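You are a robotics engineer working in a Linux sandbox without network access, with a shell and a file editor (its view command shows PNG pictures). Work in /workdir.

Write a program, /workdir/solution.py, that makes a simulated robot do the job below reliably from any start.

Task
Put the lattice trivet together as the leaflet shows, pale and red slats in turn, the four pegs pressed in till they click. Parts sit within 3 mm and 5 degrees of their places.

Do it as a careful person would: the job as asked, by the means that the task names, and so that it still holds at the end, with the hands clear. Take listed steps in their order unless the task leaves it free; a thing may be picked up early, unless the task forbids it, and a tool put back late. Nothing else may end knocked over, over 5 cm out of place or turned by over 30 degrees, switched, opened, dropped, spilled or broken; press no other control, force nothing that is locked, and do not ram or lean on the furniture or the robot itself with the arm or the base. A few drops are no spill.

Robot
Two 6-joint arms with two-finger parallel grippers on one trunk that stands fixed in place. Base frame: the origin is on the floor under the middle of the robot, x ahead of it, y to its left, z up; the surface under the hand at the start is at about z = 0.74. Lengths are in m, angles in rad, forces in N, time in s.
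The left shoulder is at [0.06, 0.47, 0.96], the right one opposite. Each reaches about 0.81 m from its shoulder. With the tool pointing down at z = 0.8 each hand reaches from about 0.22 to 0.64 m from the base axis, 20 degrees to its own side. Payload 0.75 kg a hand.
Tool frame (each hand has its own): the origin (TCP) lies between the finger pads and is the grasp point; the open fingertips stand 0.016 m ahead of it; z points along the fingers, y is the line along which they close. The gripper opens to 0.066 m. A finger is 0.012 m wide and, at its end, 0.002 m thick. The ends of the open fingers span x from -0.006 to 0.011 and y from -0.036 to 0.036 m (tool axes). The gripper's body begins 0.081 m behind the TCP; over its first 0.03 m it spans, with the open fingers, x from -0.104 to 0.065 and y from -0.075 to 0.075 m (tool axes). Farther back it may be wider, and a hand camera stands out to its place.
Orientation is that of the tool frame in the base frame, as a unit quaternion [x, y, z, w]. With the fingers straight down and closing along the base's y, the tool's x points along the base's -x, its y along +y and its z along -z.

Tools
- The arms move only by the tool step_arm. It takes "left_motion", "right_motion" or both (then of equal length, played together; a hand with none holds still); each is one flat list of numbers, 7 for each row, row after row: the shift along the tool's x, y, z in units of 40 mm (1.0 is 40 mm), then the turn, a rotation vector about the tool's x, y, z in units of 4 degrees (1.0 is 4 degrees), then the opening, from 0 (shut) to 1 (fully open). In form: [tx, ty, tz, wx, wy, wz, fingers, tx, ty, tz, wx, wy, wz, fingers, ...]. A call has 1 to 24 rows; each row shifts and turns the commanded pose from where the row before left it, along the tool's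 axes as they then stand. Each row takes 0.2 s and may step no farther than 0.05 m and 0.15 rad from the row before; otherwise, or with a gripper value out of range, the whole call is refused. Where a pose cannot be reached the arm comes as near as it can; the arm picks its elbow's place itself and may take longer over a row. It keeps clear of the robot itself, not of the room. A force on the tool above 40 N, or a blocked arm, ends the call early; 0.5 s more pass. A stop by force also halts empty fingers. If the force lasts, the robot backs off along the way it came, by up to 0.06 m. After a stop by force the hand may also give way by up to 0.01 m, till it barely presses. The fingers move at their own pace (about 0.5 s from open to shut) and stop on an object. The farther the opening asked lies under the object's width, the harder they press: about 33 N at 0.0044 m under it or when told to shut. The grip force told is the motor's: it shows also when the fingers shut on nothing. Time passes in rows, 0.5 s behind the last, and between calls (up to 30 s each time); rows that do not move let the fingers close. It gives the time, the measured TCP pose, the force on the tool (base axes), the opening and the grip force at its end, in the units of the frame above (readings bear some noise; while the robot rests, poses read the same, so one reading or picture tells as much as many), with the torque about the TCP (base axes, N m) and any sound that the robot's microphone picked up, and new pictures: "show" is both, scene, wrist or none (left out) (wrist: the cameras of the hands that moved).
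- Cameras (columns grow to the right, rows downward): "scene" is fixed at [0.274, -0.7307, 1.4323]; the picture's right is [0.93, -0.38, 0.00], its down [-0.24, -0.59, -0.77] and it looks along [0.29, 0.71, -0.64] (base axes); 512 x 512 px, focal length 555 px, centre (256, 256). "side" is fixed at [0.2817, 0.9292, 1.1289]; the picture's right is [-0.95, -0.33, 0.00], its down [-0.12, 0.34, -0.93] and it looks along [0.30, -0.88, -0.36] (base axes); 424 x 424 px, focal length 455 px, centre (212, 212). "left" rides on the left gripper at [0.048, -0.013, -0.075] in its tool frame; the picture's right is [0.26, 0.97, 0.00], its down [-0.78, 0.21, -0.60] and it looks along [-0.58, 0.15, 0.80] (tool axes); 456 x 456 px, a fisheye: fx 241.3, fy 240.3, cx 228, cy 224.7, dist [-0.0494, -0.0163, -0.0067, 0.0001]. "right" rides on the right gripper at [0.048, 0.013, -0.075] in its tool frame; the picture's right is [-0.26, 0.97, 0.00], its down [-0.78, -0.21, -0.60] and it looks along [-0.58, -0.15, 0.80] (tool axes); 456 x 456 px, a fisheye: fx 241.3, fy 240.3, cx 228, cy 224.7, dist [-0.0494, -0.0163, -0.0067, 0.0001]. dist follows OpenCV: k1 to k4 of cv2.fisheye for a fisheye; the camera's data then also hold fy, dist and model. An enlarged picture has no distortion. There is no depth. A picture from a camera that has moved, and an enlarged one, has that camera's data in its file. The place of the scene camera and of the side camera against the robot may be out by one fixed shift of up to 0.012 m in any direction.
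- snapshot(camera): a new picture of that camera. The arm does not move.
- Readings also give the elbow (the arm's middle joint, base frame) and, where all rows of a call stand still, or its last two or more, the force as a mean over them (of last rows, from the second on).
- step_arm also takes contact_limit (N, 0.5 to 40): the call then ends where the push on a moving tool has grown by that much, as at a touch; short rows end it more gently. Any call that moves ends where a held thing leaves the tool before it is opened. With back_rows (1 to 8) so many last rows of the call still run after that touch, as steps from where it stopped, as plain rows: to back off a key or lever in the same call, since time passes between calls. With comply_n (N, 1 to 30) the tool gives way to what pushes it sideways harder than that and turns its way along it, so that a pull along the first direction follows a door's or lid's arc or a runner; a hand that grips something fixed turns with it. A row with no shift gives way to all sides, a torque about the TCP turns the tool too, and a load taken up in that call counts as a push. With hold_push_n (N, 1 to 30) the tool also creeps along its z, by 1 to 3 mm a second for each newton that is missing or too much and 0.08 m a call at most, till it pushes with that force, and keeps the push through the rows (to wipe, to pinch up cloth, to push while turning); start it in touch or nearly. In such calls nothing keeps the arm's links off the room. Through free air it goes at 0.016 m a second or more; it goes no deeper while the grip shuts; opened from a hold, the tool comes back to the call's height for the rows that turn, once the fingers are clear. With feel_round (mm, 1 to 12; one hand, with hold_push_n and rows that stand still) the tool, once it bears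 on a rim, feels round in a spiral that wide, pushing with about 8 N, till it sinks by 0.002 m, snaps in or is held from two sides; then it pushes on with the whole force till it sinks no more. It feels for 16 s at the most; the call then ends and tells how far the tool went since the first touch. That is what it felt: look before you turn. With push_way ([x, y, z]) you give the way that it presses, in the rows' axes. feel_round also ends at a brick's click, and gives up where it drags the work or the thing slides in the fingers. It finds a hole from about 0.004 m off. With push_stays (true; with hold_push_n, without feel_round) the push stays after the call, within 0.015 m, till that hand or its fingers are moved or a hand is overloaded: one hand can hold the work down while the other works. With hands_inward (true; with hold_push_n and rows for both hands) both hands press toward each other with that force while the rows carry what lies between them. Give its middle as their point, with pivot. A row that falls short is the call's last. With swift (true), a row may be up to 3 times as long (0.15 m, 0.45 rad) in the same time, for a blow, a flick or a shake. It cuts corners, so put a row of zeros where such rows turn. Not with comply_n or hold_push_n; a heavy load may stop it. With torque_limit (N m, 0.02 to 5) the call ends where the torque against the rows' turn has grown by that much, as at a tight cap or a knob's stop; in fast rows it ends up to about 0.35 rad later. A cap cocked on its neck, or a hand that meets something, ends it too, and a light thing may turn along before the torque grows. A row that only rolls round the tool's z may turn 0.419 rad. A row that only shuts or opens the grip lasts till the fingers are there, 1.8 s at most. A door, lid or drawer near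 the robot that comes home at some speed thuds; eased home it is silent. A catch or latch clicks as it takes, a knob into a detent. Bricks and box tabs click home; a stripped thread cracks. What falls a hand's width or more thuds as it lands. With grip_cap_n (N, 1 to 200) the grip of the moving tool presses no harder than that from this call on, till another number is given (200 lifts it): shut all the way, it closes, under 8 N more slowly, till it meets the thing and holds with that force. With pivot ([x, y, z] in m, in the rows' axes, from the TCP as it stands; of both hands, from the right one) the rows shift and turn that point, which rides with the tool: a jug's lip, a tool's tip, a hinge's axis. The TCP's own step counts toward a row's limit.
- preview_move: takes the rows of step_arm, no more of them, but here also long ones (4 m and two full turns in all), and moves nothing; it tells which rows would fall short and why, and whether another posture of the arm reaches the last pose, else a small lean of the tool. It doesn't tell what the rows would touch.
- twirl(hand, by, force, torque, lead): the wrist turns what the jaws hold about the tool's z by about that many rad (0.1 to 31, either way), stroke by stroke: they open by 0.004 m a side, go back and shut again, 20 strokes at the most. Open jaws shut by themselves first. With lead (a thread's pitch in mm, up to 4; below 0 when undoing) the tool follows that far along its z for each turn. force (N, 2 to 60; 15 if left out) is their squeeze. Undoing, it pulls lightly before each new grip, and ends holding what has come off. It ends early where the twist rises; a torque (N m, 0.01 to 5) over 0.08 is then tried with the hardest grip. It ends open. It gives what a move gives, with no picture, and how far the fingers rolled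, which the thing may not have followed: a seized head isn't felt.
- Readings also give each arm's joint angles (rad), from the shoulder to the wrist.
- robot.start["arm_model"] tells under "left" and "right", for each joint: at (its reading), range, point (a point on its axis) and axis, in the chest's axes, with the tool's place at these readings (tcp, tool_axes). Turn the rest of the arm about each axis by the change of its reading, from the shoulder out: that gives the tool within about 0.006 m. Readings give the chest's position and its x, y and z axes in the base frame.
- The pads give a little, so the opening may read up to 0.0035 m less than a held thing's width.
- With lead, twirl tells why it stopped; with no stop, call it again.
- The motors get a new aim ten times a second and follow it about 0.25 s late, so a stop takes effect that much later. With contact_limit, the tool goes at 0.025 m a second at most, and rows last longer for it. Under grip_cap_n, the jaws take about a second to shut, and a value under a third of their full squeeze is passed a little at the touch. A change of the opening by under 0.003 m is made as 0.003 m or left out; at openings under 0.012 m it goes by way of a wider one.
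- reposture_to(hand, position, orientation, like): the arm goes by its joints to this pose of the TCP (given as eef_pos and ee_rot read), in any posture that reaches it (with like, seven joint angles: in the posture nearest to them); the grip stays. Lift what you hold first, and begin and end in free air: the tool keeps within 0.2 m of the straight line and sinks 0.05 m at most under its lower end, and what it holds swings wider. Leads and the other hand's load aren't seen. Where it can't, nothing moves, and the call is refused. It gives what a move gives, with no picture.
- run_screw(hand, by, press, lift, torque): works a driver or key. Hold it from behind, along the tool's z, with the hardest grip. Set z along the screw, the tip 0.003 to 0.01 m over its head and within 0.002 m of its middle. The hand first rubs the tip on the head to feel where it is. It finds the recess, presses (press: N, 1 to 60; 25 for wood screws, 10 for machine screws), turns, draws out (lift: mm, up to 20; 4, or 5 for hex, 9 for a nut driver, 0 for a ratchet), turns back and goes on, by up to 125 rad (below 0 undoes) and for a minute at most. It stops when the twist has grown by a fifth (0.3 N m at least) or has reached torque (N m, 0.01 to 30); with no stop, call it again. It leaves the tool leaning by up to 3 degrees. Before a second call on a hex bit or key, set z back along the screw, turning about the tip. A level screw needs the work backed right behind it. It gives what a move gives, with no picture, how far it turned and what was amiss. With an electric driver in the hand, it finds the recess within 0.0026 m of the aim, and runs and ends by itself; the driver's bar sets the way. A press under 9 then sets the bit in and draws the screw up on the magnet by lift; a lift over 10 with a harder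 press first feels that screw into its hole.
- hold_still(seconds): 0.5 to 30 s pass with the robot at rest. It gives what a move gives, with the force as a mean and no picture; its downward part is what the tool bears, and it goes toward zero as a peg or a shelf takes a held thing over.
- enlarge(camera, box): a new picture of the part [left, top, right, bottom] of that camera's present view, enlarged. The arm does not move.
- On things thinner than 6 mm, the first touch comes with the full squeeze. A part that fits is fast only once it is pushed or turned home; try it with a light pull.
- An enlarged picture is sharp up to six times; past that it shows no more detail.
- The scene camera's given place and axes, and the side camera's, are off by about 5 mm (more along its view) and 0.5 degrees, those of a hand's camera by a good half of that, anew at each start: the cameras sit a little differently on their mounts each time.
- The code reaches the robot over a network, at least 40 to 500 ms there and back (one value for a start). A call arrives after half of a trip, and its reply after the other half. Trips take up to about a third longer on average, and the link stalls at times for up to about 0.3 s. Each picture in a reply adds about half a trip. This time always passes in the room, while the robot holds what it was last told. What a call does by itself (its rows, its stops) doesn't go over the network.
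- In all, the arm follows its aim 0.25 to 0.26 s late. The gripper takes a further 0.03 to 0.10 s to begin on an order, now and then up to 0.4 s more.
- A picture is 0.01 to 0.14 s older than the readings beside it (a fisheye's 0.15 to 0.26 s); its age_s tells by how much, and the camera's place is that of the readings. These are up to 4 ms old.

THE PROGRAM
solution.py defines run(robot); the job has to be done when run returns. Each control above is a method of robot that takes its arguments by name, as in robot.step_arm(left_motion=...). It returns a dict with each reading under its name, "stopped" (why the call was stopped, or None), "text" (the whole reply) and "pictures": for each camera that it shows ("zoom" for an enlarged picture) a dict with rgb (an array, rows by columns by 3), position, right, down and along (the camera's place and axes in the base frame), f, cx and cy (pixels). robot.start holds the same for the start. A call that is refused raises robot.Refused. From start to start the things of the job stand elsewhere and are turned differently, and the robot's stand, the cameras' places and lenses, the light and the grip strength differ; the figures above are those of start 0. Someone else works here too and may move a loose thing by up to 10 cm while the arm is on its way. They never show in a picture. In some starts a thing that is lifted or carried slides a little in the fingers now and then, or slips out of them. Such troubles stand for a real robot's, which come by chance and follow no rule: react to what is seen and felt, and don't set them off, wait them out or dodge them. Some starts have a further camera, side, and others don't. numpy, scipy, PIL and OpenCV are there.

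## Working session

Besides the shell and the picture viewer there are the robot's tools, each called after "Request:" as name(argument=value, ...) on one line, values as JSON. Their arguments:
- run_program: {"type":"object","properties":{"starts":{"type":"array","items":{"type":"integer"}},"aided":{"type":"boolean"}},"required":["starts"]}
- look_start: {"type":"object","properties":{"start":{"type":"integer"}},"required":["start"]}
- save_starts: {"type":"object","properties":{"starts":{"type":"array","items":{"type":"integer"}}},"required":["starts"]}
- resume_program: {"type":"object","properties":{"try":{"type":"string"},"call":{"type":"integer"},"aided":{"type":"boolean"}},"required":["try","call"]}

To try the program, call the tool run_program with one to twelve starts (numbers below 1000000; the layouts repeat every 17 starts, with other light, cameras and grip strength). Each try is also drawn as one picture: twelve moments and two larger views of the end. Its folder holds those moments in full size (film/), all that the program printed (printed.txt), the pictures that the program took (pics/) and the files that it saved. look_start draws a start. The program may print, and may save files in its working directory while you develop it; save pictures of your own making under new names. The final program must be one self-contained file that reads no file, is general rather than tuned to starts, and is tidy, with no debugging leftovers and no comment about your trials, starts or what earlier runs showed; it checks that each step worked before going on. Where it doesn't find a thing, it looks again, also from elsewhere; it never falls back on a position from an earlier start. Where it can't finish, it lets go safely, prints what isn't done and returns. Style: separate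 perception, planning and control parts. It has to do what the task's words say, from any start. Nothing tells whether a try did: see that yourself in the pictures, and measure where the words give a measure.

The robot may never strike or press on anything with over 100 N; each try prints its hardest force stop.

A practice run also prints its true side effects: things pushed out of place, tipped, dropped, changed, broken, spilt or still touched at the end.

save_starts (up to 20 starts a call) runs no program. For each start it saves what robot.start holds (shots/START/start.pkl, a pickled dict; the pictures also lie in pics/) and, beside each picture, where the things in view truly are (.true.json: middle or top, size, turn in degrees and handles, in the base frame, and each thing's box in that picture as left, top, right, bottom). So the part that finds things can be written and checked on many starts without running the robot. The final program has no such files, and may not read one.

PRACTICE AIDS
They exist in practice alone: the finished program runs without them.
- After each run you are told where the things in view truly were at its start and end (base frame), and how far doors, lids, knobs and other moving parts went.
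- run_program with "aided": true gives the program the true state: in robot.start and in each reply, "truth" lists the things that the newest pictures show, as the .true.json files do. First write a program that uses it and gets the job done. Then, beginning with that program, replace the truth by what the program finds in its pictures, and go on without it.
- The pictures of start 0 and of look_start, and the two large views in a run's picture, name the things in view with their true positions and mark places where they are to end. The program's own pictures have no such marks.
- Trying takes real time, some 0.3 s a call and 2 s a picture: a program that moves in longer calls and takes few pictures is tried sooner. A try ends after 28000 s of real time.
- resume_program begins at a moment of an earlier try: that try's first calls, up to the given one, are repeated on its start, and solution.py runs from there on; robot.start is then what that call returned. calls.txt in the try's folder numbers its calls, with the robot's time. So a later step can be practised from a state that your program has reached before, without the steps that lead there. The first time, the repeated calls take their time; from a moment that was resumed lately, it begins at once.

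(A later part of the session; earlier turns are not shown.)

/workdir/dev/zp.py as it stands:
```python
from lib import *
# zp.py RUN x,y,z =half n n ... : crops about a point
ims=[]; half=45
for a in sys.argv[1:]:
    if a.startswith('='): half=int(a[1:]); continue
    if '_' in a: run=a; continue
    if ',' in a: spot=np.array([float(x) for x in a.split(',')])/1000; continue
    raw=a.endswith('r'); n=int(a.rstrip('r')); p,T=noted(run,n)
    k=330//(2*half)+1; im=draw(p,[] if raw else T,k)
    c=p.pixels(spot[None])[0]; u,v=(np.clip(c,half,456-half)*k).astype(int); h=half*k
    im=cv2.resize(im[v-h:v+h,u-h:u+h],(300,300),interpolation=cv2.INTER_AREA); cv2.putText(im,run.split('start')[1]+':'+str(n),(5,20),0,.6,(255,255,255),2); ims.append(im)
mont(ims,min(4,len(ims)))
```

```bash
cd /workdir; sed -n 130,335p src/p2x_find.py
```

```text
# =============================================================================
# Perception: the loose parts
# =============================================================================

# The least and the greatest redness, yellowness and brightness of each part against the table.
TINTS = {RUNNER: [(-0.2, -0.4, -3), (0.27, 0.3, -0.25)], END_BAR: [(-0.3, -0.5, -1), (0.25, 0.0, 0.7)],
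         PALE_SLAT: [(-0.4, -0.18, -0.2), (0.04, 0.16, 2)], RED_SLAT: [(0.28, -0.4, -3), (2, 0.4, 0.2)],
         PEG: [(-0.2, 0.2, -3), (0.4, 2, 2)]}
PEG_HEIGHTS = TABLE + np.arange(9, 60, 5) * MM
PEG_WAYS = np.vstack([spin(Z, np.arange(count) * 2 * np.pi / count) @ spin(Y, tilt * DEG) for tilt, count in
                      ((0, 1), (180, 1), (25, 8), (52, 18), (PEG_LYING / DEG, 24), (105, 20), (130, 14), (155, 8))])


def colours_at(picture, points):
    return sample(picture.log, picture.pixels(points))[picture.shows(points)]


def table_colour(pictures, frame):
    """The log colour that a camera gives the lit table around the frame."""
    ring = apply(frame.pose, box_points([[-0.17, -0.11, -0.025], [0.17, 0.11, -0.025]], 0.01))
    ring = ring[box_distance(apply(inverse(frame.pose), ring), FRAME.bounds) > 0.015]
    colours = np.vstack([colours_at(picture, ring) for picture in pictures])
    return np.median(colours[colours[:, 1] >= np.median(colours[:, 1])], 0)


def colour_match(pictures, part):
    """How well a part has its own colour, from 0 to 1."""
    core = apply(part.pose, np.outer(np.linspace(-0.4, 0.4, 9) * part.shape.size[0], X))
    colours = np.vstack([colours_at(picture, core) - picture.arm.table_colour for picture in pictures])
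    red, green, blue = np.median(colours, 0) if len(colours) else np.zeros(3)
    tint = np.array([red - green, green - blue, (red + green + blue) / 3])
    return np.exp(-(max(box_distance(tint, np.array(TINTS[part.shape])), 0) / 0.07) ** 2)


def laid_down(shape, where, face, supports):
    """How a bar comes to rest at a level place when it is rolled by so many quarter turns."""
    along = np.linspace(-0.49, 0.49, 24) * shape.size[0]
    height, width = shape.size[2 - face % 2], shape.size[1 + face % 2]
    heights = ground(apply(where, along[:, None, None] * X + np.outer([-0.2, 0.2], width * Y)), supports).max(1)
    near, far = combinations(np.arange(12), np.arange(12, 24))
    slopes = (heights[far] - heights[near]) / (along[far] - along[near])
    middles = heights[near] - slopes * along[near]
    best = np.argmax(middles - 1e-5 * np.abs(slopes))
    return (flat_pose(*where[:2, 3], middles[best], yaw_of(where)) @ spin(Y, -np.arctan(slopes[best]))
            @ shift(height / 2 * Z) @ spin(X, face * np.pi / 2))


def fit_loose(pictures, guess, around, tilt=0.03, yaw=0.06):
    """Fits a part whose rest is only roughly known."""
    part = fit_edges(pictures, guess, 5, (tilt, tilt, yaw, 0.006, 0.006, 0.003), around)
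    groups = [[picture] for picture in pictures] if guess.shape is PEG else [pictures]
    part.score *= max(colour_match(group, part) for group in groups) * plainness(pictures, part, around)
    return part


def rest_match(peg, things):
    """How well things would bear a peg as it lies, from 0 to 1. It may stand on either end, or in a hole."""
    head, shaft = clearance(peg.points.reshape(2, -1, 3), things)
    if peg.pose[2, 2] > 0.9:
        solid = [thing for thing in things if thing.shape not in (HOLDER, END_BAR, FRAME)]
        miss = max(shaft, -head, -clearance(peg.points[None], solid)[0])
    else:
        miss = max(abs(head), 1.5 * abs(head - shaft) * (peg.pose[2, 2] > -0.98))
    return np.exp(-(max(miss - 0.004, 0) / 0.005) ** 2)


def brass_along_shaft(picture, peg, around):
    """How long a stretch of a peg's shaft shows brass beside its head, less the stretch that doesn't."""
    points, eye = apply(peg, np.outer(np.arange(8, 30, 3), -MM * Z)), picture.pose[:3, 3]
    beside = norm(np.cross(unit(points - eye), peg[:3, 3] - eye)) > 0.011
    across = np.outer([-3, 0, 3], unit(np.cross(peg[:3, 2], peg[:3, 3] - eye))) * MM
    cues = picture.cue("brass", picture.pixels(points + across[:, None])).max(0)
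    brass = np.clip((cues - cue_of(picture.arm.table_colour, "brass")) / 0.35 - 1, -1, 1)
    return 3 * MM * brass @ (beside & picture.shows(points, around))


def peg_at(pictures, spot, around):
    """The peg whose head lies near a spot, whichever way it points."""
    around = [thing for thing in around if distance_from(thing, spot) < 0.06]
    views = best_views(pictures, square(spot, 0.02))
    slips = flat_pose(*combinations(*[np.arange(-3, 4) * 0.002] * 2, np.arange(-2, 3) * 0.003), 0)
    scores, starts = zip(*[best_pose(views, Thing(PEG, way), slips @ way, around) for way in shift(spot) @ PEG_WAYS])
    scores = [score + sum(brass_along_shaft(view, start, around) for view in views)
              + 0.01 * rest_match(Thing(PEG, start), around) for score, start in zip(scores, starts)]
    order = np.argsort(scores)
    lying = order[np.isclose(PEG_WAYS[order, 2, 2], np.cos(PEG_LYING))]
    fits = [fit_loose(views, Thing(PEG, starts[i]), around, tilt, 0.2)
            for tilt, ways in ((0.15, {0, *order[-3:]}), (0.03, [1, *lying[-2:]])) for i in ways]
    for fit in fits:
        fit.score *= rest_match(fit, around) * np.clip(fit.evidence / 0.028, 0, 1)
    return max(fits, key=lambda fit: merit(fit) * max(fit.evidence, MM) ** 0.3)


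def brass_patches(pictures, height):
    """How well all pictures agree on a brass patch as large as a peg's head, at a height over each cell of the map."""
    patch, *sides = stencil([(0, 0.008, 0.008)], 0.006, 0, 8)
    total, count = 0, 0
    for picture in pictures:
        colours, holds = from_above([picture], height)
        cue = cv2.morphologyEx(np.clip(cue_of(colours, "brass"), 0, 0.7), cv2.MORPH_CLOSE, disc(0.014))
        holds = cv2.erode(holds, disc(0.012))
        total = total + holds * np.sqrt(np.maximum(cv2.filter2D(cue, -1, patch - np.mean(sides, 0)), 0))
        count = count + holds
    return (total / (count + 0.2)) ** 2


def find_pegs(pictures, cue, holds, around, count):
    """Pegs at any height and slant, apart from those among the things around; wide yellow things are passed over."""
    wide = cv2.morphologyEx(np.uint8(cv2.blur(cue, (7, 7)) > 0.45), cv2.MORPH_OPEN, disc(0.03))
    holds = holds * (cv2.distanceTransform(1 - wide, cv2.DIST_L2, 5) * MAP_CELL > 0.07)
    scores, pegs = np.dstack([brass_patches(pictures, height) * holds for height in PEG_HEIGHTS]), []
    known = [thing.position for thing in around if thing.shape is PEG]
    for cell in peaks(scores.max(2), 0.08, count + 7, 0.012):
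        head = np.r_[MAP_CORNER + np.multiply(cell, MAP_CELL), PEG_HEIGHTS[np.argmax(scores[cell])]]
        if len(pegs) < count + 3 and all(norm(head - other) > 0.016 for other in known):
            pegs.append(peg_at(pictures, head, around))
            pegs[-1].score *= min(scores[cell].max() / 0.2, 1) ** 0.5
            note('spot', head * 1000, float(scores[cell].max()), merit(pegs[-1]))
    return pegs


def find_bars(shape, supports, pictures, cue, holds, around, count):
    """Bars that stand or lie; the frame, which is full of their likes, gets few of the tries."""
    half = shape.size[0] / 2
    outlines = [[(0, half, width)] for width in {RUNNER: [0.008], END_BAR: [0.013]}.get(shape, [0.008, 0.013])]
    yaws = np.linspace(0, np.pi, int(300 * half), endpoint=False)
    along, across, twist = combinations(np.arange(-8, 9) * 0.002, np.arange(-5, 6) * 0.002, np.arange(-3, 4) * 0.003)
    slips = flat_pose(along, across, 0, twist / half)
    found, tries = [], {False: count + 6, True: 4}
    for x, y, yaw in find_outline(np.clip(cue, -0.15, 0.4), holds, outlines, 0.012, yaws, 0.02, 50, 0.016):
        level, fits = flat_pose(x, y, 0, yaw), []
        sure = [part for part in found if merit(part) > 0.5]
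        on_frame = any(distance_from(thing, np.array([x, y, TABLE])) < 0.005 for thing in supports if thing.shape is FRAME)
        if len(sure) >= count or not tries[on_frame]:
            continue
        if any((np.abs(apply(inverse(level), part.position[None])[0, :2]) < (half, 0.012)).all() for part in sure):
            continue
        for face in range(2 if shape is END_BAR else 4):
            guess = Thing(shape, laid_down(shape, level, face, supports))
            views = best_views(pictures, guess.points)
            fits += [fit_loose(views, Thing(shape, start), around) for start in
                     likely_poses(views[0], guess, level @ slips @ inverse(level) @ guess.pose, 2, around)]
        found = distinct(sorted(found + sorted(fits, key=merit)[-1:], key=merit, reverse=True))
        tries[on_frame] -= 1
    return found


def merit(part):
    return part.score * part.match


def credit(part, scene):
    """How likely a find is real; parts seldom stray far from the boards, pegs from their holder."""
    homes = [thing for thing in scene.fixtures if thing.shape is (HOLDER if part.shape is PEG else BOARD)]
    away = min(distance_from(home, part.position) for home in homes)
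    return (merit(part) + 0.2 * part.match) * (1 - 0.4 * np.clip(away / 0.15 - 1, 0, 1))


def overlaps(part, other):
    """Whether two finds take up much the same room."""
    margin = -0.002 if part.shape is PEG and other.shape is not PEG else 0.003
    inside = box_distance(apply(inverse(other.pose), part.points), other.shape.bounds) < margin
    return inside.mean() > 0.3


def distinct(parts, others=()):
    """Those of the parts that overlap neither an earlier one nor the others."""
    kept = []
    for part in parts:
        if not any(overlaps(part, other) for other in [*others, *kept]):
            kept.append(part)
    return kept


def is_sure(part, close):
    """Whether a find can be relied on; a close look asks less of its colours."""
    return merit(part) > (0.27 if part.shape is PEG else 0.28 if close and part.match > SURE_MATCH else 0.42)


def find_parts(pictures, scene, shapes, region=True):
    """The parts of these shapes that are missing from the scene, as far as they show in a region of the map.

    Gives those that are sure, and hunches that would need a closer look.
    """
    around, points = scene.things(), map_points(TABLE)
    clutter = [thing for thing in around if thing.shape is LEAFLET or thing.shape.material == "cloth"]
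    supports = [thing for thing in around if thing not in clutter + scene.loose]
    boards = np.float32(ground(points, [thing for thing in supports if thing.shape is BOARD]))
    heights = np.maximum(ground(points, supports), cv2.blur(cv2.dilate(boards, disc(0.06)), (25, 25)))
    colours, holds = from_above(pictures, heights + 0.010)
    holds *= ~footprints(clutter + [TRUNK], 0.012) & region
    found, hunches = [], []
    for shape in filter(scene.missing, shapes):
        count, free = scene.missing(shape), holds * ~footprints(scene.loose + found, 0.003)
        finder = find_pegs if shape is PEG else functools.partial(find_bars, shape, supports)
        parts = finder(pictures, cue_of(colours, shape.material), free, around + found, count)
        parts = distinct(sorted(parts, key=lambda part: -credit(part, scene)), found + scene.parts())
        found += [part for part in parts if is_sure(part, region is not True)][:count]
        hunches += parts
    return found, [hunch for hunch in hunches if distinct([hunch], found)]
```

```bash
cd /workdir/dev; python3 zp.py 045_start34 722,-320,750 =110 17 18 71 72 73 74 75 76; cd ..; cat > dev/nt.sh <<'EOF'
#!/bin/bash
# nt.sh RUN from to [width] [extra filter]
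awk -v a=$2 -v b=$3 '{n=substr($1,2)+0} n>=a && n<=b' /workdir/runs/$1/notes.txt | grep -vE "   ease|  trivet|  spot|align${5:+|$5}" | sed -e 's/np.float64//g; s/array//g; s/  */ /g' | awk '{k=$0; sub(/\[n[0-9]+\]/,"",k)} k!=p {print} {p=k}' | cut -c1-${4:-170}
EOF
chmod +x dev/nt.sh; dev/nt.sh 045_start34 423 900 200 | grep -E "search|pick|PICK|TROUBLE|SLIDE" | head -50
```

```text
#431 [n093] search [408.1 253.2 760. ] 0.045 []
#439 [n095] search [ 412.5 -275.2 760. ] 0.045 []
#439 TROUBLE no pale slat is in sight 
#485 [n110] search [ 720. -320.6 760. ] 0.045 [('pale slat', ([ 724., -285., 751.]), 5, 0.61, 0.53)]
#485 PICK pale slat right [ 723.9 -284.7 750.5] 7.174 0.012 0.037 47.827 [-6.8 -0. 31.9]
#489 [n112] pick pale slat 0.466 0.226 0.402 [ -0.9 3.8 -13.3 -1.2 8. -2.4]
#489 TROUBLE the pale slat is not where it was 
#495 [n113] search [ 723.9 -284.7 760. ] 0.050 []
#501 [n115] search [ 723.9 -284.7 760. ] 0.140 [('pale slat', ([ 720., -320., 750.]), 90, 0.79, 0.62)]
#507 [n117] search [ 720. -319.9 760. ] 0.045 [('pale slat', ([ 724., -285., 751.]), 5, 0.6, 0.53)]
#507 PICK pale slat right [ 724. -284.9 750.6] 7.395 0.012 0.037 47.543 [23.3 -0. -1.5]
#511 [n119] pick pale slat 0.463 0.232 0.512 [-0.7 0.8 -1.7 1.3 12.3 1. ]
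#511 TROUBLE the pale slat is not where it was 
#517 [n120] search [ 724. -284.9 760. ] 0.050 []
#523 [n122] search [ 724. -284.9 760. ] 0.140 [('pale slat', ([ 720., -320., 750.]), 90, 0.78, 0.63)]
#529 [n124] search [ 720. -319.8 760. ] 0.045 []
#529 TROUBLE no pale slat is in sight 
#575 [n139] search [ 720.6 -319.4 760. ] 0.045 []
#583 [n141] search [409.4 312.6 760. ] 0.045 []
#583 TROUBLE no pale slat is in sight 
#628 [n156] search [397.2 302.6 760. ] 0.045 []
#635 [n158] search [ 416.1 -344.8 760. ] 0.045 []
#679 [n173] search [ 719.9 -320.2 760. ] 0.045 [('pale slat', ([ 725., -296., 749.]), 4, 0.6, 0.51)]
#679 PICK pale slat right [ 724.7 -296.3 748.5] 9.575 0.012 0.037 43.706 [24.4 -0. 0.7]
#683 [n175] pick pale slat 0.505 0.150 0.538 [ 0.1 0.3 22.4 -0.9 7. -0.5]
#683 TROUBLE the pale slat is not where it was 
#689 [n176] search [ 724.7 -296.3 760. ] 0.050 []
#695 [n178] search [ 724.7 -296.3 760. ] 0.140 [('pale slat', ([ 723., -285., 752.]), 4, 0.66, 0.6)]
#701 [n180] search [ 723.1 -285.3 760. ] 0.045 []
#701 TROUBLE no pale slat is in sight 
#746 [n195] search [ 719.4 -319.8 760. ] 0.045 [('pale slat', ([ 725., -298., 749.]), 4, 0.61, 0.56)]
#746 PICK pale slat right [ 724.8 -297.5 749.1] 8.558 0.012 0.012 34.498 [26.1 -0. 9.9]
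#750 [n197] pick pale slat 0.545 0.246 0.612 [-1.3 -0.1 6.2 -1.3 3.4 0.4]
#750 TROUBLE the pale slat is not where it was 
#757 [n198] search [ 724.8 -297.5 760. ] 0.050 []
#763 [n200] search [ 724.8 -297.5 760. ] 0.140 [('pale slat', ([ 720., -320., 751.]), 90, 0.77, 0.62)]
#769 [n202] search [ 720.2 -320.3 760. ] 0.045 []
#769 TROUBLE no pale slat is in sight 
#813 [n217] search [ 720.4 -319.1 760. ] 0.045 []
#813 TROUBLE no pale slat is in sight 
```

View /workdir/pics/m.png

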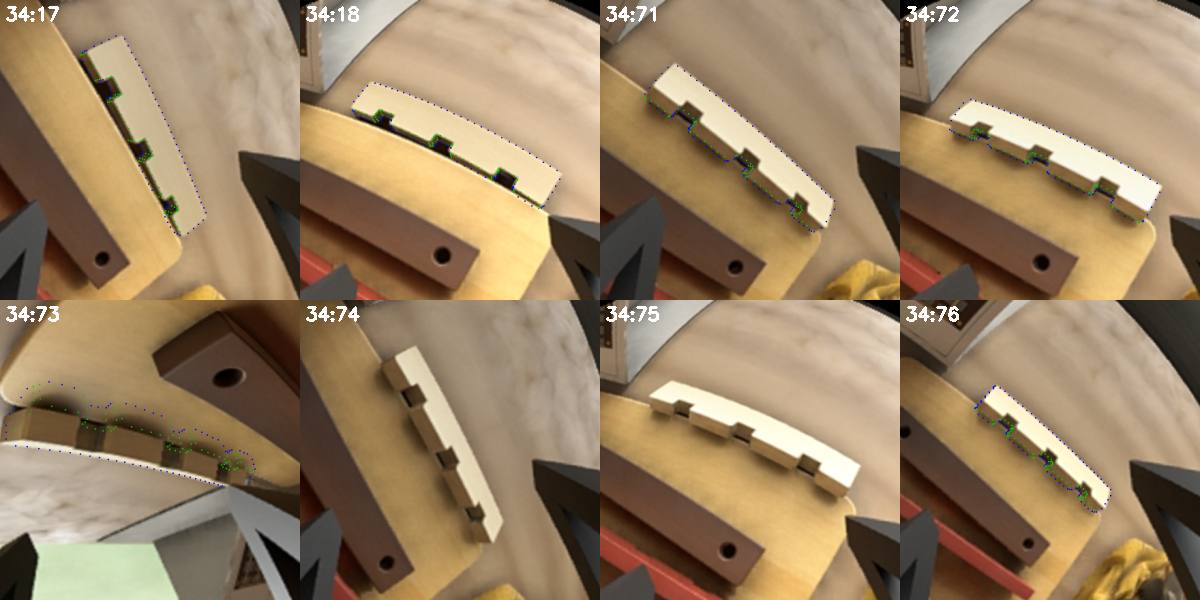

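```bash
cd /workdir; grep -hE "SLIDE|slid " runs/04[0-5]_*/notes.txt | cut -c1-120 | head -40; dev/nt.sh 045_start36 60 420 170 "stage|sight|reply|turned|gap|close_on|load"
```

```text
#392  SLIDE red slat right [ 577.2 -252.3  745.4] [-0.4 34.   0. ]
#399  slid [ 4.9 -6.9  1. ] [-8.  -5.9  7.9]
#335  SLIDE pale slat right [ 727.3 -317.2  744.9] [ 29.6 -16.7   0. ]
#342  slid [-1.8  8.3  0.4] [-14.6  -0.1   9.8]
#848  SLIDE peg left [517.  396.9 783. ] [-8.7 53.3  0. ]
#856  slid [-0.1 -0.  -4.3] [ 9.  -0.4 -3.3]
#864  SLIDE peg left [517.9 397.7 782.9] [ 1.3 54.   0. ]
#872  slid [-0.4  1.5 -2. ] [ 7.6  0.2 -1.8]
#1149  SLIDE peg left [532.9  10.  745.2] [16. 62.  0.]
#1157  slid [ -0.5   1.2 -22. ] [10.  -7.2 -2.9]
#428  SLIDE red slat right [ 577.6 -253.6  746.2] [-81.4  20.7   0. ]
#437  slid [-3.4 -1.5 -5.4] [ 8.1  3.4 -4. ]
#446  SLIDE red slat right [ 571.9 -253.5  745.8] [-81.7  19.6   0. ]
#455  slid [-1.7 -0.9 -3.4] [ 7.7  3.5 -3.2]
#465  SLIDE red slat right [ 564.8 -253.5  746.4] [-81.9  18.7   0. ]
#474  slid [-0.2 -0.4 -2.8] [ 6.5  2.7 -3. ]
#484  SLIDE red slat right [ 559.1 -252.2  746.4] [-38.9  20.5   0. ]
#492  slid [ 2.3 -1.1 -0.6] [ 8.9  3.3 -0.4]
#1009  SLIDE peg left [739.4 299.8 749.5] [ 7.6 43.3  0. ]
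#1017  slid [-2.5 -3.1 -5.7] [11.2 -3.4 -1.6]
#1038  SLIDE peg left [747.8 295.3 750.5] [ 8.6 22.4  0. ]
#1045  slid [ -2.1 -19.9 -18.6] [-15.9  -2.   10.7]
#769  SLIDE peg left [541.3 424.5 749.4] [16.4 29.8  0. ]
#776  slid [-3.5 -2.4 -5.8] [-9.7 -0.4  1.3]
#1137  SLIDE peg left [336.2  32.8 756.7] [ -7.1 -22.9   0. ]
#1144  slid [ 0.2  3.6 -3.2] [-3.8  9.6  1.3]
#762  SLIDE peg left [515.1 345.  783.1] [-2.5 53.9  0. ]
#770  slid [-1.7  1.9 -5. ] [ 8.3 -1.  -2.5]
#778  SLIDE peg left [515.2 345.7 783.1] [-4.3 53.8  0. ]
#786  slid [-0.6  0.5 -5. ] [ 8.4 -1.4 -2.8]
#795  SLIDE peg left [515.7 345.6 782.7] [-2.7 53.9  0. ]
#803  slid [-1.8  2.  -5.1] [ 8.8 -0.4 -2.3]
#812  SLIDE peg left [516.  345.5 782.3] [ 0.3 54.   0. ]
#820  slid [-2.2  1.2 -4.8] [ 8.1 -1.7 -3.2]
#829  SLIDE peg left [515.9 345.8 782.8] [-1.3 54.   0. ]
#837  slid [-1.4  1.  -6.2] [ 7.9 -1.8 -2.4]
#845  SLIDE peg left [516.2 346.2 784.2] [-0.8 54.   0. ]
#853  slid [-0.6 -0.3 -6.8] [ 8.4 -1.5 -3.5]
#862  SLIDE peg left [516.4 345.9 782.5] [-0.1 54.   0. ]
#870  slid [-2.5  0.6 -5.5] [ 7.3 -1.2 -3.3]
#86 [n015] survey
#86 [n016] locate (([504.2, 62.2, 764.9]), (11.794206662890655), (0.7904111266298655))
#86 found [('run', 562, 295, 760, 0, 0.66), ('run', 541, 329, 761, 0, 0.61), ('red', 572, -197, 763, 0, 0.77), ('red', 531, -239, 763, 2, 0.64), ('end', 625, 381, 755, 1,
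#93 [n017] search [483.6 229.5 760. ] 0.045 [('runner', ([485., 230., 758.]), 0, 0.9, 0.61)]
#101 [n019] search [ 457.2 -345.2 760. ] 0.045 []
#109 [n021] search [ 396.2 -285.9 760. ] 0.045 []
#115 [n023] search [ 225.8 -148.4 760. ] 0.045 []
#122 [n025] search [622.5 132.7 760. ] 0.045 []
#159 [n038] survey
#159 [n039] locate (([474.6, 33.5, 784.3]), (11.518613101995482), (0.48338643254214214))
#159 found [('run', 562, 295, 760, 0, 0.66), ('run', 541, 329, 761, 0, 0.61), ('red', 572, -197, 763, 0, 0.77), ('red', 531, -239, 763, 2, 0.64), ('end', 625, 381, 755, 1
#166 [n040] search [ 396.1 -286.6 760. ] 0.045 []
#172 [n042] search [ 230.4 -104.7 760. ] 0.045 []
#179 [n044] search [ 398.4 -233.9 760. ] 0.045 [('pale slat', ([ 485., -228., 765.]), 0, 0.75, 0.67)]
#179 drags 2.084 1 False
#179 == checkpoint [0, 1, 2] clock 387 cpu 187
#179 PICK runner left [562.3 295.4 760.5] 0.044 0.012 0.012 0.187 [-19. -0. 13.]
#183 [n046] pick runner 0.786 0.584 0.813 [ 6. -4.7 -0.9 0.6 -0.3 0.2]
#189 fit runner 2 0.092 left 2.972
#192 [n049] frame 0.424 0.315 [-3. 7.1 16.6 4.8 12.9 0.4]
#209 down 9.052 10.153 [-4.1 -0.7 9.6]
#224 down -7.530 18.067 [-10.8 0.5 5.3]
#229 fit runner 0 inf left 9.709
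#229 TROUBLE the runner does not go into its place 
#243 [n061] search [259.8 80.2 760. ] 0.050 [('runner', ([265., 68., 745.]), 1, 0.56, 0.58)]
#243 boards []
#243 drags 7.352 1 False
#243 == checkpoint [0, 1, 2] clock 534 cpu 206
#243 PICK runner left [485.2 229.8 758.5] 0.051 0.012 0.012 5.885 [-19.2 -0. 11.2]
#246 [n063] pick runner 0.844 0.655 0.701 [ 3.3 -1.9 -2.4 -0.1 0.3 1.6]
#252 fit runner 2 0.001 left 6.611
#255 [n066] frame 0.402 0.366 [-7.3 2.9 -8.7 2.6 1. 1. ]
#259 [n067] locate (([523.4, 254.7, 781.1]), (-1.0816279095890813), (0.5147547866386312))
#259 TROUBLE the frame has been moved 
#273 [n068] search [319.5 141.2 760. ] 0.050 []
#273 boards []
#279 [n070] search [319.5 141.2 760. ] 0.140 [('runner', ([321., 141., 748.]), 2, 0.62, 0.68)]
#279 drags 2.653 2 False
#279 == checkpoint [0, 1, 2] clock 616 cpu 228
#279 PICK runner left [265.1 68.4 745. ] 0.043 0.012 0.012 1.731 [24. -0. 13.]
#282 [n072] pick runner 0.310 0.783 0.696 [-25.3 3.2 -8.1 1.3 2.1 2.8]
#288 fit runner 0 0.005 left 9.811
#291 [n075] frame 0.443 0.232 [ 0.7 2.9 7.9 4. -3. 2.3]
#310 down -1.489 0.521 [-1.6 -0.7 -0.5]
#316 == checkpoint [1, 2] clock 715 cpu 231
#323 [n080] seat 0 0.322 0.850 [30. -6.7 2.8 0. -3.9 5.7]
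#329 [n082] seat 0 0.304 0.620 [-18.5 -3.5 -3.3 -0.6 -3.9 -1.4]
#329 TROUBLE the runner does not lie in its place 
#336 [n084] search [526.7 206. 760. ] 0.050 []
#336 boards [(0.7553107607766296)]
#344 [n086] search [526.7 206. 760. ] 0.140 []
#344 drags 2.666 2 False
#344 == checkpoint [0, 1, 2] clock 782 cpu 258
#344 PICK runner left [321.3 141.4 748.5] 0.045 0.012 0.012 2.382 [24. -0. 13.]
#347 [n088] pick runner 0.192 0.734 0.703 [-24.7 3.1 -0.3 -0.5 1.9 0. ]
#347 TROUBLE the runner is not where it was 
#353 [n089] search [321.3 141.4 760. ] 0.050 []
#353 boards []
#359 [n091] search [321.3 141.4 760. ] 0.140 [('runner', ([319., 140., 748.]), 0, 0.73, 0.63)]
#398 [n104] survey
#398 [n105] locate (([504.1, 62.3, 764.7]), (11.835214039138044), (0.8103456792467731))
#398 found [('red', 572, -197, 763, 0, 0.77), ('red', 531, -239, 763, 2, 0.64), ('end', 625, 381, 755, 1, 0.67), ('end', 695, -292, 754, 8, 0.55), ('pal', 440, -239, 764,
#405 [n106] search [318.8 140.4 760. ] 0.045 [('runner', ([318., 141., 747.]), 0, 0.77, 0.61)]
#405 drags 2.253 1 True
#409 [n108] frame 0.856 0.361 [ 4.4 -0. 0.2 1. -0.7 0.7]
#415 drag [ -2.1 -0. -11. -2.7 -0.2 1.4] [ 5.7 7.9 -6.6] None
```

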